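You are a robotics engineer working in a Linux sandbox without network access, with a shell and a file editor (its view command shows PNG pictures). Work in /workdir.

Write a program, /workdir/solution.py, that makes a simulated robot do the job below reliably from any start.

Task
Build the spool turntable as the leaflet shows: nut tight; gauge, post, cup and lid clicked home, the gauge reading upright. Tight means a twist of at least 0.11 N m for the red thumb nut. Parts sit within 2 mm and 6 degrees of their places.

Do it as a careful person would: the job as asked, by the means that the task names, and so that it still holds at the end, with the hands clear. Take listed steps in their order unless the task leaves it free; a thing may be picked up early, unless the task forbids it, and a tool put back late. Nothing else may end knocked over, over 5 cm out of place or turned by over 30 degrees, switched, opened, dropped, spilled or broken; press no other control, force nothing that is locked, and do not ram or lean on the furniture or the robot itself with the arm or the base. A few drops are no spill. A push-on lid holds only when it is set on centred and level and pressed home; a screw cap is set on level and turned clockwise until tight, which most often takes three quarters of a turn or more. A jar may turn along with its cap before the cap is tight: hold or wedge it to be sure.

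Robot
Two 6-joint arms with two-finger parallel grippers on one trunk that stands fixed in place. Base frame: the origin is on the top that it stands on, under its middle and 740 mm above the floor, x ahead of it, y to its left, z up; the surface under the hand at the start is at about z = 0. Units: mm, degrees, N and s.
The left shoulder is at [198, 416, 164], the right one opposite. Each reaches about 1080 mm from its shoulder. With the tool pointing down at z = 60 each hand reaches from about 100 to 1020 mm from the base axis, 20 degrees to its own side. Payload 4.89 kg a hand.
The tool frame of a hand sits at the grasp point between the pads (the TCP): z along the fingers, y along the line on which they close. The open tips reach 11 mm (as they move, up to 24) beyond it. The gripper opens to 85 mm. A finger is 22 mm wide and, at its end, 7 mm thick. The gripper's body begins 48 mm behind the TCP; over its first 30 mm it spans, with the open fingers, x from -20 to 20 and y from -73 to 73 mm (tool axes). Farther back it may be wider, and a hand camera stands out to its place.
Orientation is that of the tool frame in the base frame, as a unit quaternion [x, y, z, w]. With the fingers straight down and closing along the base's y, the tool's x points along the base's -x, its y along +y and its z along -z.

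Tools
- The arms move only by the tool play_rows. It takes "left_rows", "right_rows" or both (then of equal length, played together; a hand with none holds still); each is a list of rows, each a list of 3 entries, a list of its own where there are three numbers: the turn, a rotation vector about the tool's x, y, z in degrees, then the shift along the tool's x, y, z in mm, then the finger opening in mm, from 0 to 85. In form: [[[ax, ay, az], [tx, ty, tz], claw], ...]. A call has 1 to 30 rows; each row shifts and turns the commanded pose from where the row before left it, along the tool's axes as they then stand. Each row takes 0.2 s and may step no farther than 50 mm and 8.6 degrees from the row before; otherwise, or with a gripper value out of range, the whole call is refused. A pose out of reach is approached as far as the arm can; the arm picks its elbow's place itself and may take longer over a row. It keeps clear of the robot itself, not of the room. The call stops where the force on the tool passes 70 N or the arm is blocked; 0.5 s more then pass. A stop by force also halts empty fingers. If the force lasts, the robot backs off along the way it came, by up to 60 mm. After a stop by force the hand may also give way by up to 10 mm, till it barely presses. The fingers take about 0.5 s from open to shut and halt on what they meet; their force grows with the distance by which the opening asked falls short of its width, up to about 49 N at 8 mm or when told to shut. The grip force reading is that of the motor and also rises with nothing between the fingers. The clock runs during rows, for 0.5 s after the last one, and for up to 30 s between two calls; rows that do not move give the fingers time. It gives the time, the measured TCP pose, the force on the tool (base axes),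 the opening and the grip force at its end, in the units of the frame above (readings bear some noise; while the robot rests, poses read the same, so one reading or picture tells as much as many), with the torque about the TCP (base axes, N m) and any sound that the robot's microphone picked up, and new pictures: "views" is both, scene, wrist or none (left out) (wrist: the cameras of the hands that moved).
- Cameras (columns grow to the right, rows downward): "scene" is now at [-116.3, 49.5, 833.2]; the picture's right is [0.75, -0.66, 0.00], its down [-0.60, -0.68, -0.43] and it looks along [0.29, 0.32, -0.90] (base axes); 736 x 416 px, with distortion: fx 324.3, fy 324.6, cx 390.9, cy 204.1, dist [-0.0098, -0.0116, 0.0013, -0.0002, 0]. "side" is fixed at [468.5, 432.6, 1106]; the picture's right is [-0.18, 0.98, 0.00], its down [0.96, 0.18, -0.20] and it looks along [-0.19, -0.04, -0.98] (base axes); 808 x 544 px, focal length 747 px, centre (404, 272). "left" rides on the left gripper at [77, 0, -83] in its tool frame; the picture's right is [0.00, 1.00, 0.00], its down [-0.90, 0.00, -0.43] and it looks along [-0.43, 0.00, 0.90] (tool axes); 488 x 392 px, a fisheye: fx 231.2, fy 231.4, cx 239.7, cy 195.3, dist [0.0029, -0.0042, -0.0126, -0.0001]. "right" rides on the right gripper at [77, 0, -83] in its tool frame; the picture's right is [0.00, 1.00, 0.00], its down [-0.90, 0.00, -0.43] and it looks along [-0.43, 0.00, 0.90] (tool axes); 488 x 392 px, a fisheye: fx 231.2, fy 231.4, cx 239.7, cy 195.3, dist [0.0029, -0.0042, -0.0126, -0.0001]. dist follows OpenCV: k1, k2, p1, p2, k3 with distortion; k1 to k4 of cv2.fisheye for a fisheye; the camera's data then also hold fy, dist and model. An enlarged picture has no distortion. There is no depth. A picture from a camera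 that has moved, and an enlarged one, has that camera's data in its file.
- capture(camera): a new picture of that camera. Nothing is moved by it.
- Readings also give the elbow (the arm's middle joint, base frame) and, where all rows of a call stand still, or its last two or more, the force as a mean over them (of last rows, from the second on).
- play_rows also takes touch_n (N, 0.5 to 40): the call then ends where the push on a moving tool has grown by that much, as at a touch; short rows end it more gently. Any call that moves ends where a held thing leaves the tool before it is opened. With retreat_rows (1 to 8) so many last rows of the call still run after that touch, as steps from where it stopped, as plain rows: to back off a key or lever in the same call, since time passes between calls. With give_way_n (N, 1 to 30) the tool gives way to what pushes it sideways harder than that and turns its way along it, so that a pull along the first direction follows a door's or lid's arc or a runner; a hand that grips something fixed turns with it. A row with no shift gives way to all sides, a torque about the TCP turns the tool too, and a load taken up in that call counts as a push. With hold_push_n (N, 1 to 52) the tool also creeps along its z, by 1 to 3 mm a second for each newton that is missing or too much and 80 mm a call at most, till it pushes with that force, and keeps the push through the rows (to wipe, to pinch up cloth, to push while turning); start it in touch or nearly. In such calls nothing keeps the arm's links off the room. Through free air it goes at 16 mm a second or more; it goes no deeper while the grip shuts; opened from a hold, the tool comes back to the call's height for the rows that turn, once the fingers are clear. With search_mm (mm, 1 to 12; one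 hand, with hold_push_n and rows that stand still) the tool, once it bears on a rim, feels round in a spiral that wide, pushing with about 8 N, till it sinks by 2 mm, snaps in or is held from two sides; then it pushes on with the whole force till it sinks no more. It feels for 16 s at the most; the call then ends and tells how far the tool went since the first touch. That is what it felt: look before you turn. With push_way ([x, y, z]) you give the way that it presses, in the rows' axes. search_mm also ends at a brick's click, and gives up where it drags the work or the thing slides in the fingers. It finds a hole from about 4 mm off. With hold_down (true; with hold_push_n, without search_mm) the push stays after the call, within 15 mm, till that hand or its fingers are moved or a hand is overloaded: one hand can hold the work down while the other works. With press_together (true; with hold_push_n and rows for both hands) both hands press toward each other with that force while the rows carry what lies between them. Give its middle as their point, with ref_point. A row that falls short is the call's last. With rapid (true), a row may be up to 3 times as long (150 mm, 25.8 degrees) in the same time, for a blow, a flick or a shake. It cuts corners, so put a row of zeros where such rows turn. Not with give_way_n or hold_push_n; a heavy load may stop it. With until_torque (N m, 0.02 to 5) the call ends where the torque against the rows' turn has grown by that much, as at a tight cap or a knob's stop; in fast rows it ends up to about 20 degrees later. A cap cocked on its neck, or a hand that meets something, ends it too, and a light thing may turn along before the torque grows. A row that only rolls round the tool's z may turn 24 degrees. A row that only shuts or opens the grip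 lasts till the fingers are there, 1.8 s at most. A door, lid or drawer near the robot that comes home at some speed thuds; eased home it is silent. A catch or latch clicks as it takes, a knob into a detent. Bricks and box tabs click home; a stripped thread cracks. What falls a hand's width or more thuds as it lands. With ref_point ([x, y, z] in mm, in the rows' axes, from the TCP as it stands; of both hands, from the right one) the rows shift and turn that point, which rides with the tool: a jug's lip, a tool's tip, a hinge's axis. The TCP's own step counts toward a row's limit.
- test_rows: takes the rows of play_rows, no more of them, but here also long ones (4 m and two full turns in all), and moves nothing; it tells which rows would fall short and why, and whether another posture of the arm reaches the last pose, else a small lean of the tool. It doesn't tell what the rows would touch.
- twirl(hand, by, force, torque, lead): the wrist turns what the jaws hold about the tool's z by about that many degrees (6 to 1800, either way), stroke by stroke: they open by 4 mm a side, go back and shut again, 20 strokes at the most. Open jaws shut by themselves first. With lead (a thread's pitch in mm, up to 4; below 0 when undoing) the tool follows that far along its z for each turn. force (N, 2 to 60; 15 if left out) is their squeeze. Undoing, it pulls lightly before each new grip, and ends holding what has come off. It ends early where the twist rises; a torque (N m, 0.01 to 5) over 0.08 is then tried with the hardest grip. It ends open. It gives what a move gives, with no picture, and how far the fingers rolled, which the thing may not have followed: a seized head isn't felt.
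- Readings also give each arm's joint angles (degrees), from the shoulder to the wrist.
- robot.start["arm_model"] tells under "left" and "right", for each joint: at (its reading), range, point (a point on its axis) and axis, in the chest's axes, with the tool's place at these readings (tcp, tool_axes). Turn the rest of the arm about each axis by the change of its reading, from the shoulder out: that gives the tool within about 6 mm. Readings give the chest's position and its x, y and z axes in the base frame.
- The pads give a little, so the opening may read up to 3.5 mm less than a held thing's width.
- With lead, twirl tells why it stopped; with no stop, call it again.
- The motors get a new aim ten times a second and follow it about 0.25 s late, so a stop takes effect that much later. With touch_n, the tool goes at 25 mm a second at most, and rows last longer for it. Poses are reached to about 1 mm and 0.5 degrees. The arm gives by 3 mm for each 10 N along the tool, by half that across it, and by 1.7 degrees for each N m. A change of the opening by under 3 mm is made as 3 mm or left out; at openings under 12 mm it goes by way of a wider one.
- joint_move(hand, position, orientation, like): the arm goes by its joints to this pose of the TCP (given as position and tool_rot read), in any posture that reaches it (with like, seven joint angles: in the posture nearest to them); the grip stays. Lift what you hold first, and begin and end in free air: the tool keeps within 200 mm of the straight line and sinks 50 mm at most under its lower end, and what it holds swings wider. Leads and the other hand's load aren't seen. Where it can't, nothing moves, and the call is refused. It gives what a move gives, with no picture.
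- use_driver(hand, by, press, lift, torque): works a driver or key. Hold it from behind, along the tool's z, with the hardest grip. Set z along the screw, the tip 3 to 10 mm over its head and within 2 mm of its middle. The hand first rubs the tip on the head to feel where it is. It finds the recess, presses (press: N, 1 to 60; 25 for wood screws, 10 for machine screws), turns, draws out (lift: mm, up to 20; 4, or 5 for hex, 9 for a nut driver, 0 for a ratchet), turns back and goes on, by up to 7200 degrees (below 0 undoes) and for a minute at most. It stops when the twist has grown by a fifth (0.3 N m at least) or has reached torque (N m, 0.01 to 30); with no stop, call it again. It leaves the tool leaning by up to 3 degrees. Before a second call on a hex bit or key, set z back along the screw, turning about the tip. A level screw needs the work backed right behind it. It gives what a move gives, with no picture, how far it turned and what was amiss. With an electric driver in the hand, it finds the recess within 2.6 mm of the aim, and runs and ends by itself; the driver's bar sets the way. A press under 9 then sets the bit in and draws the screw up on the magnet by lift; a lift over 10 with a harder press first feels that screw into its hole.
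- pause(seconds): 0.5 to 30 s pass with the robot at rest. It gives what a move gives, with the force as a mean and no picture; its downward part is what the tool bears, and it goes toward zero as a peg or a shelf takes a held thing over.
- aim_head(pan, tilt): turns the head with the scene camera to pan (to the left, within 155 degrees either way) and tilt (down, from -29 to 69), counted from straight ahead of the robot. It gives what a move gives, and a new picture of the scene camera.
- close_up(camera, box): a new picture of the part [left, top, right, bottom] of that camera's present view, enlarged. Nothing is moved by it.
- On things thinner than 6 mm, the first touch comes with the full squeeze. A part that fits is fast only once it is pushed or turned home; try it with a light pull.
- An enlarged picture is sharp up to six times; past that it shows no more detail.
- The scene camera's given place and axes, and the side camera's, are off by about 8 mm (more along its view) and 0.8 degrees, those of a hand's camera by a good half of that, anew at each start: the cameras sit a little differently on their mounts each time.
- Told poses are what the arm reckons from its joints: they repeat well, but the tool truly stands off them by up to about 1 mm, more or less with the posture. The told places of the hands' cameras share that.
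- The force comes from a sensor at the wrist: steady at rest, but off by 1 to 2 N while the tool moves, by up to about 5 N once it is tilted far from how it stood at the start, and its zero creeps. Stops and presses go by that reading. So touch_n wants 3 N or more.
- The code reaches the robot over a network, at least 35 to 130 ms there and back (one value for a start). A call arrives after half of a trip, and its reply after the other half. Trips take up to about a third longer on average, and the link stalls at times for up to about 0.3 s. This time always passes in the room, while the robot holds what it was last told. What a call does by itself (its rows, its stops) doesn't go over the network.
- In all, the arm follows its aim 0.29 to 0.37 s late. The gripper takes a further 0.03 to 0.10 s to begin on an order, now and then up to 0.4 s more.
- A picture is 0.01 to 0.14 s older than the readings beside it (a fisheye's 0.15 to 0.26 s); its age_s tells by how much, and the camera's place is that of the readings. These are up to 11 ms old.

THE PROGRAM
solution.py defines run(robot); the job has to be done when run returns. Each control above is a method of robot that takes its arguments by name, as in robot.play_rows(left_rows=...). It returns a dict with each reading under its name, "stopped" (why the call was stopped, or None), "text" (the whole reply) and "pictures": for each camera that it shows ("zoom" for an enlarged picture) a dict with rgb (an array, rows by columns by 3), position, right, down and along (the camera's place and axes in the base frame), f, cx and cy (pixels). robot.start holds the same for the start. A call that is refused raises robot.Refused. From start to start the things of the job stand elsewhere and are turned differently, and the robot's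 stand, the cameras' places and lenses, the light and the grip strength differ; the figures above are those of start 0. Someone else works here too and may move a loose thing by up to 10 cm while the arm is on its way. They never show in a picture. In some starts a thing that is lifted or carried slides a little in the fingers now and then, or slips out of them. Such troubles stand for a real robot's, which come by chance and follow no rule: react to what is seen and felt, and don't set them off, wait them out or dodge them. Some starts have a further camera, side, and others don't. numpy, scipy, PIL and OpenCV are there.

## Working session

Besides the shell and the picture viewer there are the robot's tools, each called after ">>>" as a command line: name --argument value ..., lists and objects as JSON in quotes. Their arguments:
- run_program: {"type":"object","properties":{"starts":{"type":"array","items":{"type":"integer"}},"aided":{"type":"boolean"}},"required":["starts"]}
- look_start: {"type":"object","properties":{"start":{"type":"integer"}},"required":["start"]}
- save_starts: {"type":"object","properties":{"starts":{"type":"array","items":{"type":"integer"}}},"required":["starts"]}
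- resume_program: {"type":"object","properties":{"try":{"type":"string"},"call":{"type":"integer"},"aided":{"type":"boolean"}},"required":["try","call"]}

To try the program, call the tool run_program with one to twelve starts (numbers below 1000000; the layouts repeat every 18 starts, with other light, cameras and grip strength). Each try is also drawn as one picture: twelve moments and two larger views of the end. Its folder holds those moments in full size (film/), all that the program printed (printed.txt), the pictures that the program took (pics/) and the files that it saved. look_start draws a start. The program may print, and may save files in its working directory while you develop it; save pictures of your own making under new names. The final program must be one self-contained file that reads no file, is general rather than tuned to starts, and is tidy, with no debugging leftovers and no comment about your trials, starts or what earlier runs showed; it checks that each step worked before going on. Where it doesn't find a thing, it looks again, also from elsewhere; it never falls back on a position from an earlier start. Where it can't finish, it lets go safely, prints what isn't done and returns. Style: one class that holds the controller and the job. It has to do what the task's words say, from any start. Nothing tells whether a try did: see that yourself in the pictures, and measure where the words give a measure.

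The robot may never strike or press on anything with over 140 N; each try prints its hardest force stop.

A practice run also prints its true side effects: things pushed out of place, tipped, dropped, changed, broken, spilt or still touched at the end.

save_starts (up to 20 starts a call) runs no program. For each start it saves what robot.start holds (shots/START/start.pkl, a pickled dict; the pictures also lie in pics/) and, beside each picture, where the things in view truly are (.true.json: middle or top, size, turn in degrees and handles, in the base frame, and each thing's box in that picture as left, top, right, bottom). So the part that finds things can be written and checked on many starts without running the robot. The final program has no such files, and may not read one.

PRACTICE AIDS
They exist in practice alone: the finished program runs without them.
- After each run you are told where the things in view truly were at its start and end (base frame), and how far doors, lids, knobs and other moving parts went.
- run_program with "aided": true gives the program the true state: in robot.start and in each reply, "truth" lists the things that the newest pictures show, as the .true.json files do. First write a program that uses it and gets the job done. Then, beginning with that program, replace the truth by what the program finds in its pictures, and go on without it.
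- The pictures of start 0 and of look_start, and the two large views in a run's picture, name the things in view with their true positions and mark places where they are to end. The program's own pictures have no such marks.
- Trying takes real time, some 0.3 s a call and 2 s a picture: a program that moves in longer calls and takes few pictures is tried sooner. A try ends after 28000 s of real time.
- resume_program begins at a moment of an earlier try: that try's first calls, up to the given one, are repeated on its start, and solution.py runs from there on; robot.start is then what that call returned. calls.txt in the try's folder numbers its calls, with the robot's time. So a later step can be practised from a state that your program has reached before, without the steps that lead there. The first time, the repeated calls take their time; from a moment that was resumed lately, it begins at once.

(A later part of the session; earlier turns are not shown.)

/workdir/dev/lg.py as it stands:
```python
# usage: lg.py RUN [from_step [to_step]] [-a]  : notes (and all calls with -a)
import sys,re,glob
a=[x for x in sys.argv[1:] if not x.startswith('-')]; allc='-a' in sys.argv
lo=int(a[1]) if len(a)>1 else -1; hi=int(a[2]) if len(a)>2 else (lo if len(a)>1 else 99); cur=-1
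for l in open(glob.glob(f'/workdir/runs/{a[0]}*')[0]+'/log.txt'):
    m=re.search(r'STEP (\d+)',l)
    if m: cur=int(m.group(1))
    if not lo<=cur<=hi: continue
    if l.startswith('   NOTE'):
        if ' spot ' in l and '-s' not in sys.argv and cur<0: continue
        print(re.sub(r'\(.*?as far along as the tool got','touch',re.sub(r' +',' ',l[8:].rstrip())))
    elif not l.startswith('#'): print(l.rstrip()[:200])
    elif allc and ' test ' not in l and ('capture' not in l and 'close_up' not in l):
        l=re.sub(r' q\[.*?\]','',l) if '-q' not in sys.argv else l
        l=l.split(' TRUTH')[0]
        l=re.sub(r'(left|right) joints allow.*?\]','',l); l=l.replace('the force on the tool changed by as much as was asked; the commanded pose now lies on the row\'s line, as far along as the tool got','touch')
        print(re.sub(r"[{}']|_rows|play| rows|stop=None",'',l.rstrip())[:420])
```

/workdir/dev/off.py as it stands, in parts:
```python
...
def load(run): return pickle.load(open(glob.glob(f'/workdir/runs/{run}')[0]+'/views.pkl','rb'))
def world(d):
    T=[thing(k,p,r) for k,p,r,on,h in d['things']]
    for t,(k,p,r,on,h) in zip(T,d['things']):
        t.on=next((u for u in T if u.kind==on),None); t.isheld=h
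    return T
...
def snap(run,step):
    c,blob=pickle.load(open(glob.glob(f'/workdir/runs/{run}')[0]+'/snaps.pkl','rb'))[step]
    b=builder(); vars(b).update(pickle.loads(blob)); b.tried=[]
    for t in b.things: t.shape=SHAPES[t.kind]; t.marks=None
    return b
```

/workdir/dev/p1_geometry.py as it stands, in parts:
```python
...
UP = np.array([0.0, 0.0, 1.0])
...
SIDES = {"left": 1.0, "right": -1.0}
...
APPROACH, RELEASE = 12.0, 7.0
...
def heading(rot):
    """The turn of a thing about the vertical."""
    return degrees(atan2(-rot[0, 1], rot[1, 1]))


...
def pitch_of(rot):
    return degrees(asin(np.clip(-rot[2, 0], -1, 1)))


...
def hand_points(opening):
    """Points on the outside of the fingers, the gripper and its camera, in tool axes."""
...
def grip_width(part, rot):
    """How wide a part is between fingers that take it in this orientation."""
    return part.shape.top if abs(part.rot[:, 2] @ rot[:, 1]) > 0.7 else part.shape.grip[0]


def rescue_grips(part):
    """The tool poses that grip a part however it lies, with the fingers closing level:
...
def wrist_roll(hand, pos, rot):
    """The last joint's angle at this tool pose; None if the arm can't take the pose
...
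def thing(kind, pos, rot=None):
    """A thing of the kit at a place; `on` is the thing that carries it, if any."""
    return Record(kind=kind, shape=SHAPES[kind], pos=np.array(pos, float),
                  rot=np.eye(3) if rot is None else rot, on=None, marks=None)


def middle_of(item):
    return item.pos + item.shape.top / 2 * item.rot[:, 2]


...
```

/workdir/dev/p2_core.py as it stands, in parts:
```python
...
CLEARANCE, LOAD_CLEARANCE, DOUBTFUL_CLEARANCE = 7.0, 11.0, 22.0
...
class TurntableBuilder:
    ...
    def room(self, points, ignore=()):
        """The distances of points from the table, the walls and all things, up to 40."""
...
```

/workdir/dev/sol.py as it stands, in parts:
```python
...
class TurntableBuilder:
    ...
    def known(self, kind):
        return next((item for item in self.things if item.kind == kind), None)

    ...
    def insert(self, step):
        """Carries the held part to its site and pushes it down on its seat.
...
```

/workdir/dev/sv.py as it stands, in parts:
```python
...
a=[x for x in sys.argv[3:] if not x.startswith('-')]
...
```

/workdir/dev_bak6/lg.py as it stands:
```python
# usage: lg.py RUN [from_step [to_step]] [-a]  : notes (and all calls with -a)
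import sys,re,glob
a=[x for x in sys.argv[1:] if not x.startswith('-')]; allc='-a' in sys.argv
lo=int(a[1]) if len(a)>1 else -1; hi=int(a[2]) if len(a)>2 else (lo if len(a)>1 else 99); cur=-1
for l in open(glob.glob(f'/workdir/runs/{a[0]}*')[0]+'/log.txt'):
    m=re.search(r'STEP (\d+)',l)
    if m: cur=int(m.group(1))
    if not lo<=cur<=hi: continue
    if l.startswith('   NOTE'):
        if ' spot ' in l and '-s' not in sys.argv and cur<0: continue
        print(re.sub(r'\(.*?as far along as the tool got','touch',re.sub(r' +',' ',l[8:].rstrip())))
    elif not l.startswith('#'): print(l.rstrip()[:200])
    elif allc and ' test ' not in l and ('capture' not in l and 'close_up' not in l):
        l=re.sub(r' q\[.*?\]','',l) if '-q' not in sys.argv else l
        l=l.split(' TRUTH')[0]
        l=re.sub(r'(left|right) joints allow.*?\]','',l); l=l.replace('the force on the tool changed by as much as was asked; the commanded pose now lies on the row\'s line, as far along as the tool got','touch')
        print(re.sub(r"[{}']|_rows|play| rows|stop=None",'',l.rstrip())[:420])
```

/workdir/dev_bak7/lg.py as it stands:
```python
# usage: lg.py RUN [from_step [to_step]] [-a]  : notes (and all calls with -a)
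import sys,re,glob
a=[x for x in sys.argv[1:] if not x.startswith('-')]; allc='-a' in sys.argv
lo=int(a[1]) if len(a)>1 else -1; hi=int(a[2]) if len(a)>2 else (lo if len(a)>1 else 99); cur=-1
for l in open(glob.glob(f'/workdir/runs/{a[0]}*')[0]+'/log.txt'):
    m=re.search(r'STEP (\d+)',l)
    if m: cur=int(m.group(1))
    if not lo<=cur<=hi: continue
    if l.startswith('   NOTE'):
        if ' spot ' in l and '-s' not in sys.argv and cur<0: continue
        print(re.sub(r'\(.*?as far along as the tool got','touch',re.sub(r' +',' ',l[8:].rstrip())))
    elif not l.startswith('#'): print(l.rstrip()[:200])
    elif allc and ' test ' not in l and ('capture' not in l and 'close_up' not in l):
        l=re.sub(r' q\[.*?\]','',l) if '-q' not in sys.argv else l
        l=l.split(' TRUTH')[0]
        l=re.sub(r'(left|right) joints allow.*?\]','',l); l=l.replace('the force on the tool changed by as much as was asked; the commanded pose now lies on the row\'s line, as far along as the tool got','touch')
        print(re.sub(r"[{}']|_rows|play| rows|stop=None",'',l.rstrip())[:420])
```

>>> run_program --starts '[119,108,115,110,117,125]' --aided true

```text
start 119: the program ran to its end; ended at 537 s after 289 calls; force stops 0; side effects: none; picture: runs/053_start119/film.png
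truly, at the start (base frame, mm): turntable base middle [250.0, 424.0, 31.0], turned -96.0 degrees; race disc middle [88.0, 546.0, 7.0], turned -103.0 degrees; ball cage middle [169.0, 781.0, 7.0], turned -44.0 degrees; spool platter middle [90.0, 280.0, 10.0], turned -85.0 degrees; sample spool middle [376.0, 106.0, 22.0], turned -82.0 degrees; steel ball middle [284.0, 699.0, 13.0], turned -89.0 degrees; steel ball middle [284.0, 653.0, 13.0], turned -89.0 degrees; steel ball middle [285.0, 607.0, 13.0], turned -89.0 degrees; steel ball middle [330.0, 699.0, 13.0], turned -89.0 degrees; steel ball middle [330.0, 653.0, 13.0], turned -89.0 degrees; steel ball middle [331.0, 607.0, 13.0], turned -89.0 degrees; felt plug middle [274.0, 207.0, 9.0], turned -117.0 degrees; desiccant pod middle [197.0, 664.0, 20.0], turned -100.0 degrees; desiccant pod middle [279.0, 786.0, 20.0], turned -105.0 degrees; red thumb nut middle [158.0, 106.0, 7.0], turned -89.0 degrees; wiper post middle [296.0, 272.0, 24.0], turned -107.0 degrees
truly, at the end (base frame, mm): turntable base middle [250.0, 424.0, 31.0], turned -96.0 degrees; race disc middle [88.0, 546.0, 7.0], turned -103.0 degrees; ball cage middle [169.0, 781.0, 7.0], turned -44.0 degrees; spool platter middle [90.0, 280.0, 10.0], turned -85.0 degrees; sample spool middle [376.0, 106.0, 22.0], turned -82.0 degrees; steel ball middle [284.0, 699.0, 13.0], turned -89.0 degrees; steel ball middle [284.0, 653.0, 13.0], turned -89.0 degrees; steel ball middle [285.0, 607.0, 13.0], turned -89.0 degrees; steel ball middle [330.0, 699.0, 13.0], turned -89.0 degrees; steel ball middle [330.0, 653.0, 13.0], turned -89.0 degrees; steel ball middle [331.0, 607.0, 13.0], turned -89.0 degrees; felt plug middle [274.0, 207.0, 9.0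], turned -117.0 degrees; desiccant pod middle [126.0, 529.0, 16.0], turned -106.0 degrees; desiccant pod middle [279.0, 786.0, 20.0], turned -105.0 degrees; red thumb nut middle [158.0, 106.0, 7.0], turned -89.0 degrees; wiper post middle [296.0, 272.0, 24.0], turned -107.0 degrees
Stopped: no way to grip the pod.
Not mounted: pod, pod, gauge, race, cage, ball, ball, ball, ball, ball, ball, platter, nut, post, cup, felt, lid, spool.
troubles: ['248s no way to grip the pod', '286s no way to grip the pod', '319s no way to grip the pod', '351s no way to grip the pod', '384s no way to grip the pod', '416s no way to grip the pod', '448s no way to grip the pod', '480s no way to grip the pod', '512s no way to grip the pod', '512s no way to grip the pod'] cpu 116
dropped at steps [(0, 30)]

start 108: the program ran to its end; ended at 2249 s after 1091 calls; force stops 0; side effects: none; picture: runs/053_start108/film.png
truly, at the start (base frame, mm): turntable base middle [312.0, 419.0, 31.0], turned -98.0 degrees; race disc middle [270.0, 618.0, 7.0], turned -88.0 degrees; ball cage middle [221.0, 767.0, 7.0], turned -84.0 degrees; spool platter middle [191.0, 222.0, 10.0], turned -85.0 degrees; sample spool middle [483.0, 95.0, 22.0], turned -75.0 degrees; steel ball middle [375.0, 704.0, 13.0], turned -79.0 degrees; steel ball middle [384.0, 659.0, 13.0], turned -79.0 degrees; steel ball middle [393.0, 613.0, 13.0], turned -79.0 degrees; steel ball middle [420.0, 713.0, 13.0], turned -79.0 degrees; steel ball middle [429.0, 667.0, 13.0], turned -79.0 degrees; steel ball middle [438.0, 622.0, 13.0], turned -79.0 degrees; felt plug middle [382.0, 150.0, 9.0], turned -109.0 degrees; desiccant pod middle [310.0, 719.0, 20.0], turned -82.0 degrees; desiccant pod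 middle [458.0, 822.0, 20.0], turned -83.0 degrees; red thumb nut middle [280.0, 80.0, 7.0], turned -100.0 degrees; wiper post middle [379.0, 221.0, 24.0], turned -108.0 degrees
truly, at the end (base frame, mm): turntable base middle [312.0, 413.0, 31.0], turned -98.0 degrees; race disc middle [316.0, 437.0, 19.0], turned -122.0 degrees; ball cage middle [316.0, 438.0, 22.0], turned 142.0 degrees; spool platter middle [316.0, 438.0, 40.0], turned -168.0 degrees; sample spool middle [316.0, 437.0, 58.0], turned -112.0 degrees; steel ball middle [286.0, 460.0, 23.0], turned -170.0 degrees; steel ball middle [350.0, 451.0, 23.0], turned -106.0 degrees; steel ball middle [311.0, 402.0, 23.0], turned -49.0 degrees; steel ball middle [282.0, 424.0, 23.0], turned -123.0 degrees; steel ball middle [321.0, 474.0, 23.0], turned 147.0 degrees; steel ball middle [345.0, 414.0, 23.0], turned 27.0 degrees; felt plug middle [342.0, 328.0, 72.0], turned -87.0 degrees; desiccant pod middle [276.0, 510.0, 32.0], turned 179.0 degrees; desiccant pod middle [375.0, 496.0, 32.0], turned -107.0 degrees; red thumb nut middle [316.0, 438.0, 58.0], turned 53.0 degrees; wiper post middle [342.0, 328.0, 36.0], turned -116.0 degrees
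troubles: ['258s the left hand was stopped: stopped in row 5 (left hand): the arm was b', '1367s the right hand fell short'] cpu 312
dropped at steps [(0, 9), (2, 26), (3, 0), (4, 9), (12, 26), (16, 26)]

start 115: the program ran to its end; ended at 1892 s after 955 calls; force stops 0; side effects: none; picture: runs/053_start115/film.png
truly, at the start (base frame, mm): turntable base middle [283.0, 423.0, 31.0], turned -92.0 degrees; race disc middle [81.0, 553.0, 7.0], turned -96.0 degrees; ball cage middle [131.0, 770.0, 7.0], turned -64.0 degrees; spool platter middle [98.0, 248.0, 10.0], turned -115.0 degrees; sample spool middle [433.0, 120.0, 22.0], turned -123.0 degrees; steel ball middle [312.0, 699.0, 13.0], turned -85.0 degrees; steel ball middle [316.0, 653.0, 13.0], turned -85.0 degrees; steel ball middle [320.0, 607.0, 13.0], turned -85.0 degrees; steel ball middle [358.0, 703.0, 13.0], turned -85.0 degrees; steel ball middle [362.0, 657.0, 13.0], turned -85.0 degrees; steel ball middle [366.0, 611.0, 13.0], turned -85.0 degrees; felt plug middle [391.0, 313.0, 9.0], turned -92.0 degrees; desiccant pod middle [243.0, 779.0, 20.0], turned -76.0 degrees; desiccant pod middle [426.0, 739.0, 20.0], turned -74.0 degrees; red thumb nut middle [108.0, 125.0, 7.0], turned -59.0 degrees; wiper post middle [257.0, 223.0, 24.0], turned -86.0 degrees
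truly, at the end (base frame, mm): turntable base middle [294.0, 412.0, 31.0], turned -91.0 degrees; race disc middle [295.0, 437.0, 19.0], turned -128.0 degrees; ball cage middle [295.0, 437.0, 22.0], turned -152.0 degrees; spool platter middle [295.0, 437.0, 40.0], turned 153.0 degrees; sample spool middle [295.0, 436.0, 58.0], turned -179.0 degrees; steel ball middle [265.0, 455.0, 23.0], turned 172.0 degrees; steel ball middle [327.0, 454.0, 23.0], turned -111.0 degrees; steel ball middle [294.0, 400.0, 23.0], turned -69.0 degrees; steel ball middle [264.0, 419.0, 23.0], turned -128.0 degrees; steel ball middle [296.0, 473.0, 23.0], turned 126.0 degrees; steel ball middle [326.0, 417.0, 23.0], turned -10.0 degrees; felt plug middle [335.0, 331.0, 72.0], turned -48.0 degrees; desiccant pod middle [346.0, 501.0, 32.0], turned -95.0 degrees; desiccant pod middle [247.0, 504.0, 32.0], turned -72.0 degrees; red thumb nut middle [295.0, 437.0, 58.0], turned 107.0 degrees; wiper post middle [334.0, 331.0, 36.0], turned -82.0 degrees
troubles: [] cpu 270
dropped at steps [(0, 0), (1, 14), (2, 23), (12, 21), (13, 0), (17, 9)]

start 110: the program ran to its end; ended at 2397 s after 1176 calls; force stops 0; side effects: none; picture: runs/053_start110/film.png
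truly, at the start (base frame, mm): turntable base middle [252.0, 443.0, 31.0], turned -81.0 degrees; race disc middle [100.0, 644.0, 7.0], turned -107.0 degrees; ball cage middle [149.0, 802.0, 7.0], turned -58.0 degrees; spool platter middle [60.0, 285.0, 10.0], turned -114.0 degrees; sample spool middle [420.0, 126.0, 22.0], turned -116.0 degrees; steel ball middle [291.0, 716.0, 13.0], turned -97.0 degrees; steel ball middle [286.0, 670.0, 13.0], turned -97.0 degrees; steel ball middle [280.0, 625.0, 13.0], turned -97.0 degrees; steel ball middle [337.0, 711.0, 13.0], turned -97.0 degrees; steel ball middle [331.0, 665.0, 13.0], turned -97.0 degrees; steel ball middle [326.0, 619.0, 13.0], turned -97.0 degrees; felt plug middle [342.0, 293.0, 9.0], turned -77.0 degrees; desiccant pod middle [222.0, 686.0, 20.0], turned -72.0 degrees; desiccant pod middle [262.0, 836.0, 20.0], turned -91.0 degrees; red thumb nut middle [160.0, 149.0, 7.0], turned -92.0 degrees; wiper post middle [216.0, 247.0, 24.0], turned -85.0 degrees
truly, at the end (base frame, mm): turntable base middle [268.0, 409.0, 31.0], turned -88.0 degrees; race disc middle [267.0, 434.0, 19.0], turned 111.0 degrees; ball cage middle [267.0, 434.0, 22.0], turned -148.0 degrees; spool platter middle [267.0, 434.0, 40.0], turned -127.0 degrees; sample spool middle [267.0, 433.0, 58.0], turned -144.0 degrees; steel ball middle [234.0, 451.0, 23.0], turned 178.0 degrees; steel ball middle [298.0, 453.0, 23.0], turned -141.0 degrees; steel ball middle [269.0, 397.0, 23.0], turned 129.0 degrees; steel ball middle [237.0, 416.0, 23.0], turned -138.0 degrees; steel ball middle [266.0, 471.0, 23.0], turned -79.0 degrees; steel ball middle [299.0, 418.0, 23.0], turned 176.0 degrees; felt plug middle [313.0, 330.0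, 72.0], turned -150.0 degrees; desiccant pod middle [215.0, 498.0, 32.0], turned -134.0 degrees; desiccant pod middle [314.0, 502.0, 32.0], turned -115.0 degrees; red thumb nut middle [267.0, 434.0, 58.0], turned -150.0 degrees; wiper post middle [313.0, 331.0, 36.0], turned -113.0 degrees
troubles: [] cpu 387
dropped at steps [(0, 20), (1, 19), (2, 26), (3, 23), (13, 27), (16, 15)]

start 117: the program ran to its end; ended at 1139 s after 505 calls; force stops 0; side effects: none; picture: runs/053_start117/film.png
truly, at the start (base frame, mm): turntable base middle [272.0, 415.0, 31.0], turned -94.0 degrees; race disc middle [114.0, 621.0, 7.0], turned -96.0 degrees; ball cage middle [105.0, 785.0, 7.0], turned -56.0 degrees; spool platter middle [66.0, 285.0, 10.0], turned -83.0 degrees; sample spool middle [424.0, 142.0, 22.0], turned -90.0 degrees; steel ball middle [302.0, 696.0, 13.0], turned -100.0 degrees; steel ball middle [294.0, 650.0, 13.0], turned -100.0 degrees; steel ball middle [286.0, 605.0, 13.0], turned -100.0 degrees; steel ball middle [347.0, 688.0, 13.0], turned -100.0 degrees; steel ball middle [339.0, 643.0, 13.0], turned -100.0 degrees; steel ball middle [332.0, 597.0, 13.0], turned -100.0 degrees; felt plug middle [250.0, 166.0, 9.0], turned -58.0 degrees; desiccant pod middle [302.0, 801.0, 20.0], turned -53.0 degrees; desiccant pod middle [233.0, 825.0, 20.0], turned -101.0 degrees; red thumb nut middle [140.0, 164.0, 7.0], turned -87.0 degrees; wiper post middle [275.0, 240.0, 24.0], turned -68.0 degrees
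truly, at the end (base frame, mm): turntable base middle [273.0, 416.0, 31.0], turned -95.0 degrees; race disc middle [114.0, 621.0, 7.0], turned -96.0 degrees; ball cage middle [105.0, 785.0, 7.0], turned -56.0 degrees; spool platter middle [66.0, 285.0, 10.0], turned -83.0 degrees; sample spool middle [424.0, 142.0, 22.0], turned -90.0 degrees; steel ball middle [302.0, 696.0, 13.0], turned -100.0 degrees; steel ball middle [294.0, 650.0, 13.0], turned -100.0 degrees; steel ball middle [286.0, 605.0, 13.0], turned -100.0 degrees; steel ball middle [347.0, 688.0, 13.0], turned -100.0 degrees; steel ball middle [339.0, 643.0, 13.0], turned -100.0 degrees; steel ball middle [332.0, 597.0, 13.0], turned -100.0 degrees; felt plug middle [250.0, 166.0, 9.0], turned -58.0 degrees; desiccant pod middle [233.0, 470.0, 25.0], turned -176.0 degrees; desiccant pod middle [233.0, 825.0, 20.0], turned -101.0 degrees; red thumb nut middle [140.0, 164.0, 7.0], turned -87.0 degrees; wiper post middle [275.0, 240.0, 24.0], turned -68.0 degrees
Stopped: the fingers met something on their way to the pod.
Not mounted: pod, pod, gauge, race, cage, ball, ball, ball, ball, ball, ball, platter, nut, post, cup, felt, lid, spool.
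troubles: ['306s the fingers met something on their way to the pod', '415s the fingers met something on their way to the pod', '516s the fingers met something on their way to the pod', '617s the fingers met something on their way to the pod', '716s the fingers met something on their way to the pod', '815s the fingers met something on their way to the pod', '916s the fingers met something on their way to the pod', '1018s the fingers met something on their way to the pod', '1117s the fingers met something on their way to the pod', '1117s the fingers met something on their way to the pod'] cpu 116
dropped at steps [(0, 21)]

start 125: the program ran to its end; ended at 990 s after 490 calls; force stops 0; side effects: none; picture: runs/053_start125/film.png
truly, at the start (base frame, mm): turntable base middle [311.0, 438.0, 31.0], turned -102.0 degrees; race disc middle [275.0, 630.0, 7.0], turned -90.0 degrees; ball cage middle [139.0, 654.0, 7.0], turned -72.0 degrees; spool platter middle [291.0, 222.0, 10.0], turned -85.0 degrees; sample spool middle [520.0, 126.0, 22.0], turned -93.0 degrees; steel ball middle [372.0, 716.0, 13.0], turned -86.0 degrees; steel ball middle [375.0, 670.0, 13.0], turned -86.0 degrees; steel ball middle [378.0, 624.0, 13.0], turned -86.0 degrees; steel ball middle [417.0, 719.0, 13.0], turned -86.0 degrees; steel ball middle [421.0, 673.0, 13.0], turned -86.0 degrees; steel ball middle [424.0, 627.0, 13.0], turned -86.0 degrees; felt plug middle [466.0, 257.0, 9.0], turned -108.0 degrees; desiccant pod middle [273.0, 727.0, 20.0], turned -119.0 degrees; desiccant pod middle [326.0, 839.0, 20.0], turned -118.0 degrees; red thumb nut middle [229.0, 131.0, 7.0], turned -62.0 degrees; wiper post middle [432.0, 365.0, 24.0], turned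 -75.0 degrees
truly, at the end (base frame, mm): turntable base middle [311.0, 438.0, 31.0], turned -102.0 degrees; race disc middle [275.0, 630.0, 7.0], turned -90.0 degrees; ball cage middle [139.0, 654.0, 7.0], turned -72.0 degrees; spool platter middle [291.0, 222.0, 10.0], turned -85.0 degrees; sample spool middle [520.0, 126.0, 22.0], turned -93.0 degrees; steel ball middle [372.0, 716.0, 13.0], turned -86.0 degrees; steel ball middle [375.0, 670.0, 13.0], turned -86.0 degrees; steel ball middle [378.0, 624.0, 13.0], turned -86.0 degrees; steel ball middle [417.0, 719.0, 13.0], turned -86.0 degrees; steel ball middle [421.0, 673.0, 13.0], turned -86.0 degrees; steel ball middle [424.0, 627.0, 13.0], turned -86.0 degrees; felt plug middle [466.0, 257.0, 9.0], turned -108.0 degrees; desiccant pod middle [280.0, 537.0, 32.0], turned 22.0 degrees; desiccant pod middle [378.0, 516.0, 32.0], turned 165.0 degrees; red thumb nut middle [229.0, 131.0, 7.0], turned -62.0 degrees; wiper post middle [432.0, 365.0, 24.0], turned -75.0 degrees
Stopped: no way to grip the gauge.
Not mounted: gauge, race, cage, ball, ball, ball, ball, ball, ball, platter, nut, post, cup, felt, lid, spool.
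troubles: ['690s no way to grip the gauge', '723s no way to grip the gauge', '756s no way to grip the gauge', '790s no way to grip the gauge', '823s no way to grip the gauge', '856s no way to grip the gauge', '890s no way to grip the gauge', '924s no way to grip the gauge', '960s no way to grip the gauge', '960s no way to grip the gauge'] cpu 207
dropped at steps [(0, 23), (1, 10), (2, 28)]
```

```bash
cd /workdir/dev && for s in 119 117; do python3 lg.py 053_start$s 0 | grep -v "stranger\|outlook\| base " | cut -c1-190 | sed -n '8,24p'; echo; done; python3 lg.py 053_start125 2 | grep -v "stranger\|outlook\| base " | cut -c1-190 | sed -n '8,18p'; python3 lg.py 053_start117 0 -a | grep -B4 "met something" | cut -c1-260 | head -24; cat sv.py
```

```text
#97 180s support 0.27 [-0.39 0.45 -0.14] [250.53 423.49 0. ] -95.87
#100 183s in hand 0.87 0.86 [ 0.05 0. -0.01] -0.06 25.2
#102 187s TROUBLE the pod slipped INJECTED 30 mm aside
 at mount_next:1998 > insert:1785 > come_down:2144 RuntimeError
#130 217s made out pod 0.09 [210.16 528.47 14.65] [-0.03 -0.76 0.65] [(0.09, 50), (0.05, 120), (0.02, 50), (0.01, 70), (-0.01, 60)]
#148 232s made out pod 0.05 [201.94 538.89 23.57] [-0.04 -1. 0.09] [(0.05, 110), (0.05, 90), (0.05, 10), (0.03, 70), (0.02, 110)]
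#154 248s made out pod 0.45 [146.24 525.96 15.66] [-0.99 0.14 0.02] [(0.45, 90), (0.44, 90), (0.31, 90), (0.21, 90), (0.16, 20)]
#154 248s TROUBLE no way to grip the pod
 at mount_next:1982 > recover:1956 > take_up:1925 LookupError
#180 286s made out pod 0.45 [146.15 525.44 15.32] [-0.99 0.15 0.03] [(0.45, 90), (0.44, 90), (0.35, 90), (0.34, 90), (0.29, 90)]
#180 286s TROUBLE no way to grip the pod
 at mount_next:1982 > recover:1956 > take_up:1925 LookupError
#195 319s made out pod 0.44 [146.06 525.95 15.76] [-0.99 0.15 0.06] [(0.44, 90), (0.43, 90), (0.42, 90), (0.41, 90), (0.3, 90)]
#195 319s TROUBLE no way to grip the pod
 at mount_next:1982 > recover:1956 > take_up:1925 LookupError
#209 351s made out pod 0.35 [146.01 525.98 14.26] [-0.99 0.15 0.03] [(0.35, 90), (0.34, 90), (0.29, 90), (0.29, 30), (0.24, 10)]
#209 351s TROUBLE no way to grip the pod

#96 184s support 0.43 [-0.37 -0.08 -0.07] [272.58 415.37 0. ] -94.15
#99 187s in hand 0.88 0.87 [0. 0. 0.09] -0.09 25.2
#101 191s TROUBLE the pod slipped INJECTED 21 mm aside
 at mount_next:1998 > insert:1785 > come_down:2144 RuntimeError
#116 213s made out pod 0.2 [231.04 484.57 28.18] [-0.07 0.93 -0.37] [(0.2, 110), (0.14, 60), (0.11, 70), (0.11, 60), (0.09, 120)]
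#116 213s turned over
#125 234s made out pod 0.54 [230.94 489.51 25.48] [ 0.08 -1. -0.01] [(0.54, 90), (0.53, 90), (0.32, 90), (0.26, 10), (0.23, 100)]
#133 259s made out pod 0.58 [231.09 489.19 25.8 ] [ 0.08 -1. 0. ] [(0.58, 90), (0.52, 90), (0.33, 90), (0.29, 110), (0.16, 90)]
#133 259s take up right -85.68 -45.0 29.23
#149 306s TROUBLE the fingers met something on their way to the pod
 at mount_next:1982 > recover:1956 > take_up:1922 > grasp:1664 RuntimeError
#179 365s made out pod 0.55 [230.85 489.07 26.11] [ 0.08 -1. 0.01] [(0.55, 90), (0.51, 90), (0.34, 90), (0.31, 90), (0.19, 80)]
#179 365s take up right -85.5 -45.0 31.28
#197 415s TROUBLE the fingers met something on their way to the pod
 at mount_next:1982 > recover:1956 > take_up:1922 > grasp:1664 RuntimeError
#224 470s made out pod 0.57 [231.1 489.29 25.53] [ 0.08 -1. 0. ] [(0.57, 90), (0.56, 90), (0.54, 90), (0.32, 80), (0.3, 90)]
#224 470s take up right -85.57 -45.0 33.57

#327 612s support 0.57 [-0.43 0.57 -0. ] [311.5 437.75 0. ] -101.93
#330 616s in hand 0.98 0.97 [ 0.14 -0. -0.1 ] -0.21 41.9
#332 620s TROUBLE the gauge slipped INJECTED 28 mm aside
 at mount_next:1998 > insert:1785 > come_down:2144 RuntimeError
#348 649s made out gauge 0.39 [260.9 370.02 18.17] [-0.02 0.02 -1. ] [(0.39, 180), (0.37, 180), (0.25, 150), (0.23, 150), (0.14, 50)]
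#354 669s made out gauge 0.74 [221.34 409.14 23.43] [ 0.46 -0.09 -0.89] [(0.74, 150), (0.48, 30), (0.39, 150), (0.35, 170), (0.29, 140)]
#360 690s made out gauge 0.75 [221.3 409.13 23.27] [ 0.46 -0.09 -0.89] [(0.75, 150), (0.55, 30), (0.54, 30), (0.47, 170), (0.44, 170)]
#360 690s turned over
#360 690s TROUBLE no way to grip the gauge
 at mount_next:1982 > recover:1956 > take_up:1925 LookupError
#375 723s made out gauge 0.74 [221.27 409.08 23.23] [ 0.45 -0.09 -0.89] [(0.74, 150), (0.54, 30), (0.53, 30), (0.48, 180), (0.47, 180)]
#146 300.2  right: 30, claw 38.0 -> [236.5, 445.3, 95.5] F[-0.5, -2.1, -0.3] T[0.22, -0.06, -0.11] w38.0 g0.1 
#147 302.0  right: 5, claw 38.0 -> [232.9, 460.1, 78.3] F[-0.8, -2.2, 0.2] T[0.17, -0.09, -0.12] w38.0 g0.0 
#148 303.5  right: 4, claw 38.0 -> [233.1, 460.3, 72.2] F[-0.6, -2.3, 0.5] T[0.14, -0.07, -0.1] w38.0 g0.1 
#149 305.8  right: 10, claw 38.0, touch_n: 6 -> [234.0, 460.6, 50.4] F[0.3, -1.3, 0.6] T[0.14, -0.08, -0.04] w38.4 g0.3 stop=stopped in row 9 (right hand): touch  | stopped in row 9 (right hand): touch
#149 306s TROUBLE the fingers met something on their way to the pod
--
#194 410.0  right: 5, claw 38.0 -> [232.5, 460.4, 81.4] F[0.1, -2.1, 0.2] T[0.15, 0.0, -0.03] w38.4 g0.2 
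#195 411.6  right: 4, claw 38.0 -> [233.1, 459.5, 78.6] F[-0.6, -2.0, 0.4] T[0.12, -0.07, -0.1] w38.4 g0.0 
#196 413.1  right: 4, claw 38.0 -> [233.0, 459.3, 72.6] F[-0.7, -2.2, -0.2] T[0.22, -0.08, -0.12] w38.4 g0.1 
#197 415.4  right: 10, claw 38.0, touch_n: 6 -> [233.5, 460.0, 51.2] F[0.2, -2.5, 0.8] T[0.17, -0.07, -0.06] w38.4 g0.2 stop=stopped in row 9 (right hand): touch  | stopped in row 9 (right hand): touch
#197 415s TROUBLE the fingers met something on their way to the pod
--
#236 510.0  right: 30, claw 38.0 -> [236.6, 444.3, 95.0] F[-0.5, -2.3, 0.0] T[0.2, -0.07, -0.11] w38.4 g0.1 
#237 511.7  right: 5, claw 38.0 -> [233.5, 459.8, 78.0] F[-0.9, -2.3, 0.5] T[0.15, -0.09, -0.13] w38.4 g0.0 
#238 513.2  right: 4, claw 38.0 -> [233.1, 459.6, 71.7] F[-0.9, -2.2, 0.4] T[0.14, -0.1, -0.13] w38.4 g0.0 
#239 515.6  right: 10, claw 38.0, touch_n: 6 -> [233.9, 460.0, 50.9] F[0.0, -2.5, 0.1] T[0.19, -0.08, -0.11] w38.4 g0.8 stop=stopped in row 9 (right hand): touch  | stopped in row 9 (right hand): touch
#239 516s TROUBLE the fingers met something on their way to the pod
--
#279 611.7  right: 30, claw 38.0 -> [236.1, 445.8, 95.0] F[-0.6, -2.6, 0.0] T[0.25, -0.08, -0.14] w38.4 g0.1 
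#280 613.4  right: 5, claw 38.0 -> [232.5, 460.8, 78.3] F[-0.8, -2.2, 0.2] T[0.16, -0.08, -0.12] w38.4 g0.1 
#281 614.9  right: 4, claw 38.0 -> [232.8, 460.9, 72.2] F[-1.2, -2.4, 0.0] T[0.2, -0.13, -0.15] w38.4 g0.0 
#282 617.2  right: 10, claw 38.0, touch_n: 6 -> [234.0, 460.4, 51.7] F[0.2, -2.6, -0.2] T[0.2, -0.06, -0.12] w38.4 g0.6 stop=stopped in row 9 (right hand): touch  | stopped in row 9 (right hand): touch
#282 617s TROUBLE the fingers met something on their way to the pod
--
# usage: sv.py RUN t0 t1 [cols size]: zoom views between two times (with the next view's model)
from off import *
D=load(sys.argv[1]+'*'); T=eval(sys.argv[2]); b=builder(); ims=[]; lab=[]
a=[x for x in sys.argv[3:] if not x.startswith('-')]
for i,d in enumerate(D):
    if any(t0<=d['t']<=t1 for t0,t1 in T) and (d['dist'] is None or '-f' in sys.argv):
        v=view(d); b.things=world(D[min(i+1,len(D)-1)] if i+1<len(D) and D[i+1]['t']==d['t'] else d)
        ims.append(draw(b,v,[] if '-r' in sys.argv else [t for t in b.things if t.kind not in('leaflet','column','mast')],1)); lab.append(f"{i} t{d['t']:.0f}")
mont(ims,int(a[0]) if a else 4,size=int(a[1]) if len(a)>1 else 360,labels=lab,rot=False); print(lab)
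```

```bash
cd /workdir/dev && python3 sv.py 053_start119 "[(240,250)]" 2 400 -r && cp /tmp/a.png /tmp/m1.png; python3 sv.py 053_start117 "[(245,262)]" 2 400 -r && cp /tmp/a.png /tmp/m2.png; python3 sv.py 053_start125 "[(675,692)]" 2 400 -r && cp /tmp/a.png /tmp/m3.png; python3 -c "
from PIL import Image
ims=[Image.open(f'/tmp/m{k}.png') for k in (1,2,3)]
W=max(i.width for i in ims);H=sum(i.height for i in ims)
o=Image.new('RGB',(W,H));y=0
for i in ims:o.paste(i,(0,y));y+=i.height
o.save('/tmp/a.png');print(o.size)"; sed -n '/^SIDES/,/^def grip_pose/p' p1_geometry.py; sed -n '/^def ways_to_fall/,/^def move_together/p' p1_geometry.py
```

```text
['32 t243', '33 t248']
['32 t250', '33 t259']
['93 t685', '94 t690']
(800, 1200)
SIDES = {"left": 1.0, "right": -1.0}
CAMERA_AT = np.array([77.0, 0.0, -83.0])
CAMERA_AXES = Rotation.from_euler("xyz", [-25.52, 0, 90], degrees=True).as_matrix()
HAND_BODY = np.array(
    [(x, y, z) for x, z in ((0, -48), *product((-21, 21), (-48, -64, -80))) for y in range(-74, 75, 16)]
    + [(radius * cos(a), radius * sin(a), z) for a in np.arange(14) * np.pi / 7
       for radius, z in ((46, -92), (46, -112), (46, -150), (65, -210), (65, -300))]
    + [CAMERA_AT + corner for corner in product((-22, -7, 7, 22), (-22, -7, 7, 22), (-22, 22))])
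MAST, MAST_FRONT = np.array([-160.0, 0.0, 250.0]), (-50.0, 0.0)
PITCHES = (0, -10, -20, 10, -30, -40)
STEEP_PITCHES = range(-60, 31, 5)
APPROACH, RELEASE = 12.0, 7.0
FIXTURES = [("column", (60, 420, 0)), ("column", (60, -420, 0)), ("mast", (0, 0, 0))]


def turn(vector):
    """The rotation matrix of a rotation vector in degrees."""
    return cv2.Rodrigues(np.radians(np.asarray(vector, float)))[0]


def turn_between(first, second):
    """The rotation vector from one orientation to another, in the axes of the first."""
    return Rotation.from_matrix(first.T @ second).as_rotvec(degrees=True)


def wrap(angle, period=360):
    return (angle + period / 2) % period - period / 2


def heading(rot):
    """The turn of a thing about the vertical."""
    return degrees(atan2(-rot[0, 1], rot[1, 1]))


def tilt_of(rot):
    """How far a thing is from upright."""
    return degrees(acos(np.clip(rot[2, 2], -1, 1)))


def stance(yaw, pitch=0.0):
    """The tool pointing down with its camera on the -x side, tipped by pitch (below 0:
    toward the camera's side) and then turned by yaw."""
    return turn([0, 0, yaw]) @ turn([0, 180 - pitch, 0])


def pitch_of(rot):
    return degrees(asin(np.clip(-rot[2, 0], -1, 1)))


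def tip_length(opening):
    """How far the fingertips reach beyond the TCP."""
    return float(np.interp(opening, [0, 16, 30, 42, 50, 70, 85],
                           [24.3, 24.4, 23.7, 22.4, 21.0, 16.4, 11.2]))


def hand_points(opening):
    """Points on the outside of the fingers, the gripper and its camera, in tool axes."""
    inner, tip = opening / 2, tip_length(opening)
    points = []
    for back, thick in ((0, 7.3), (8, 7.3), (17, 8), (27, 15), (37, 24), (50, 34)):
        points += [(x, side * y, tip - back) for x in (-11, -5.5, 0, 5.5, 11)
                   for y in (inner, inner + thick) for side in (-1, 1)]
    points += [(x, side * (inner + y), tip - back) for x in (-18, 18) for side in (-1, 1)
               for back, y in ((48, 6), (48, 18), (60, 0), (60, 14), (60, 28))]
    return np.vstack([points, HAND_BODY])


def grip_pose(part, yaw, pitch):
def ways_to_fall(kind):
    """The turns from upright, as rotation vectors, from which a dropped part is matched."""
    tilts = [15, 32, 50] if kind in DISCS else [25, 60, 90] if kind in REVERSIBLE else [25, 60, 90, 120, 155]
    spins = [tilt * np.array([cos(radians(a)), sin(radians(a)), 0])
             for tilt in tilts for a in range(0, 360, 30 if tilt in (50, 90) else 60)]
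    return [(0, 0, 0)] + spins + [(180, 0, 0)] * (kind not in REVERSIBLE + DISCS)


def unsteadiness(part, rot):
    """How poorly a part ends up if let go in this orientation: under 1 if it is sure to
    stand, 1.5 if it lies on its side, more if it may end upside down."""
    tilt = tilt_of(rot)
    tilt = min(tilt, 180 - tilt) if part.kind in REVERSIBLE else tilt
    steady = degrees(atan2(part.shape.reach, part.shape.top / 2))
    return min(tilt / (0.75 * steady), 1.5 + abs(tilt - 90) / (90 - steady))


def move_together(things, shift, spin):
```

View /tmp/a.png

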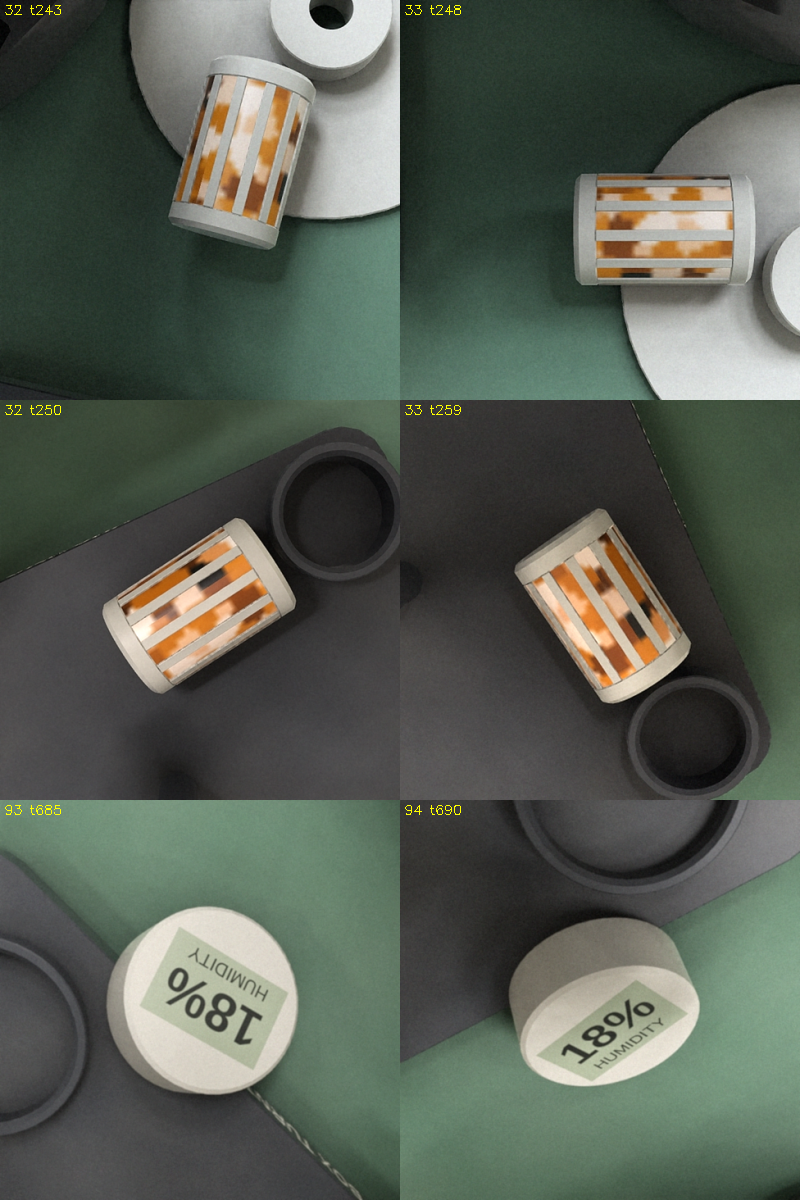

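```bash
cd /workdir/dev && cat > cases.py <<'E'
from off import *
def case(run,t,kind,pos,ax):
    V=load(run+'*'); d=min(V,key=lambda v:abs(v['t']-t)); b=snap(run+'*',0); b.things=world(d)
    rot=Rotation.align_vectors([np.array(ax,float)],[UP])[0].as_matrix(); p=thing(kind,np.array(pos,float),rot); b.things.append(p); b.tried=[]
    return b,p
def cases():
    yield case('053_start119',248,'pod',[146.24,525.96,15.66],[-0.99,0.14,0.02])
    yield case('053_start117',259,'pod',[231.09,489.19,25.8],[0.08,-1,0])
    yield case('053_start125',690,'gauge',np.array([221.3,409.13,23.27])+17.2*np.array([0.46,-0.09,-0.89]),[-0.46,0.09,0.89])
    yield case('052_start119',365,'pod',[197.28,447.55,26.1],[0.19,0.98,0])
E
cat > /tmp/o2.py <<'E'
import sys; sys.path.insert(0,'/workdir/dev')
from cases import *
for b,p in cases():
    print('=====',p.kind,middle_of(p),'base',b.known('base').pos,'walls',b.walls)
    for hand in SIDES:
        seen=set()
        for pos,rot in rescue_grips(p):
            r=[wrist_roll(hand,pos+h*UP,rot) is not None for h in (0,20,35,70)]
            if not r[0]: continue
            pts=hand_points(grip_width(p,rot)+APPROACH); rooms=b.room(pts@rot.T+[[pos],[pos+9*UP]],[p]); m=(rooms-CLEARANCE*(pts[:,2]<-32))
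            key=(round(heading(rot)),round(pitch_of(rot)))
            if key in seen and m.min()<0.4: continue
            if (key,1) in seen: continue
            seen.add(key)
            if m.min()>=0.4: seen.add((key,1))
            print(hand,key,np.array(r,int),'room',m.min(1).round(1),pts[m[0].argmin()])
E
python3 /tmp/o2.py
```

```text
===== pod [126.44 528.76  16.06] base [250.09 422.68   0.  ] walls [ 599.24 1020.  ]
left (-98, 30) [1 0 0 0] room [-4.9  2.9] [ 11.   -33.3   20.54]
left (82, -60) [1 1 1 1] room [-2.9  2.1] [-11.    33.3   12.54]
left (82, -55) [1 1 1 1] room [-2.4  2.3] [-11.    33.3   20.54]
left (82, -50) [1 1 1 1] room [-3.   2.4] [-11.    33.3   20.54]
===== pod [232.68 469.25  25.8 ] base [271.78 414.85   0.  ] walls [ 611.94 1020.  ]
left (5, -60) [1 1 1 1] room [-54.5 -50.3] [ -65.    0. -300.]
left (5, -55) [1 1 1 1] room [-33.2 -29. ] [ -65.    0. -300.]
left (5, -50) [1 1 1 1] room [-10.3  -6.1] [ -65.    0. -300.]
left (5, -45) [1 1 1 1] room [-5.3 -1. ] [-11.    33.3   20.54]
left (5, -40) [1 1 1 1] room [-5.4 -2.4] [-11.    33.3   20.54]
left (5, -35) [1 1 1 1] room [-5.5 -0.2] [-11.    33.3   20.54]
left (5, -30) [1 1 1 1] room [-5.6  2.6] [-11.    33.3   20.54]
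left (5, -25) [1 1 1 1] room [-5.7  2.7] [-11.    33.3   20.54]
left (5, -20) [1 1 1 1] room [-5.8  2.8] [-11.    33.3   20.54]
left (5, -15) [1 1 1 1] room [-5.8  2.8] [-11.    33.3   20.54]
left (-175, 15) [1 1 1 1] room [-5.8  2.8] [ 11.   -33.3   20.54]
left (-175, 20) [1 1 1 1] room [-5.8  2.8] [ 11.   -33.3   20.54]
left (-175, 25) [1 1 1 1] room [-5.7  2.7] [ 11.   -33.3   20.54]
left (-175, 30) [1 1 1 1] room [-5.6  2.6] [ 11.   -33.3   20.54]
right (-85, -45) [1 1 1 1] room [2.2 2.4] [-18.    37.   -25.17]
right (-85, -40) [1 1 1 1] room [0.3 2.3] [-18.    37.   -25.17]
right (-85, -40) [1 1 1 1] room [0.7 2.1] [-18.    37.   -25.17]
right (-85, -35) [1 1 1 1] room [0.3 0.3] [-18.    37.   -25.17]
===== gauge [225.28 408.35  15.57] base [312.01 438.15   0.  ] walls [ 709.68 1020.  ]
===== pod [201.09 467.18  26.1 ] base [249.92 422.82   0.  ] walls [ 598.32 1020.  ]
left (79, -60) [1 1 1 1] room [ 4.6 13.6] [-11.   -19.    22.83]
left (169, 25) [1 1 1 1] room [2.  4.2] [  5.5  -33.3   20.54]
left (169, 30) [1 1 1 1] room [2. 4.] [  5.5  -33.3   20.54]
left (-11, -60) [1 1 1 1] room [-31.6 -27.3] [ -58.56   28.2  -300.  ]
left (-11, -55) [1 1 1 1] room [-10.2  -5.9] [ -58.56   28.2  -300.  ]
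left (-11, -50) [1 1 1 1] room [-4.5 -4.3] [-21. -10. -48.]
left (-11, -45) [1 1 1 1] room [-7.1 -1. ] [-21. -10. -48.]
left (-11, -40) [1 1 1 1] room [-5.2  3.6] [-21. -10. -48.]
left (-11, -35) [1 1 1 1] room [-0.7  3.8] [-21. -10. -48.]
left (-11, -35) [1 1 1 1] room [2.  6.3] [-5.5  33.3  20.54]
left (-11, -30) [1 1 1 1] room [2. 4.] [-5.5  33.3  20.54]
left (-11, -25) [1 1 1 1] room [2.  4.2] [-5.5  33.3  20.54]
right (169, 20) [1 1 1 1] room [2.1 4.5] [  5.5  -33.3   20.54]
right (169, 25) [1 1 1 1] room [2.  4.2] [  5.5  -33.3   20.54]
right (169, 30) [1 1 1 1] room [2. 4.] [  5.5  -33.3   20.54]
right (-11, -50) [1 0 0 0] room [-4.5 -4.3] [-21. -10. -48.]
right (-11, -45) [1 1 1 0] room [-7.1 -1. ] [-21. -10. -48.]
right (-11, -40) [1 1 1 0] room [-5.2  3.6] [-21. -10. -48.]
right (-11, -35) [1 1 1 1] room [-0.7  3.8] [-21. -10. -48.]
right (-11, -35) [1 1 1 0] room [2.  6.3] [-5.5  33.3  20.54]
right (-11, -30) [1 1 1 1] room [2. 4.] [-5.5  33.3  20.54]
right (-11, -25) [1 1 1 1] room [2.  4.2] [-5.5  33.3  20.54]
right (-11, -20) [1 1 1 1] room [2.1 4.5] [-5.5  33.3  20.54]
```

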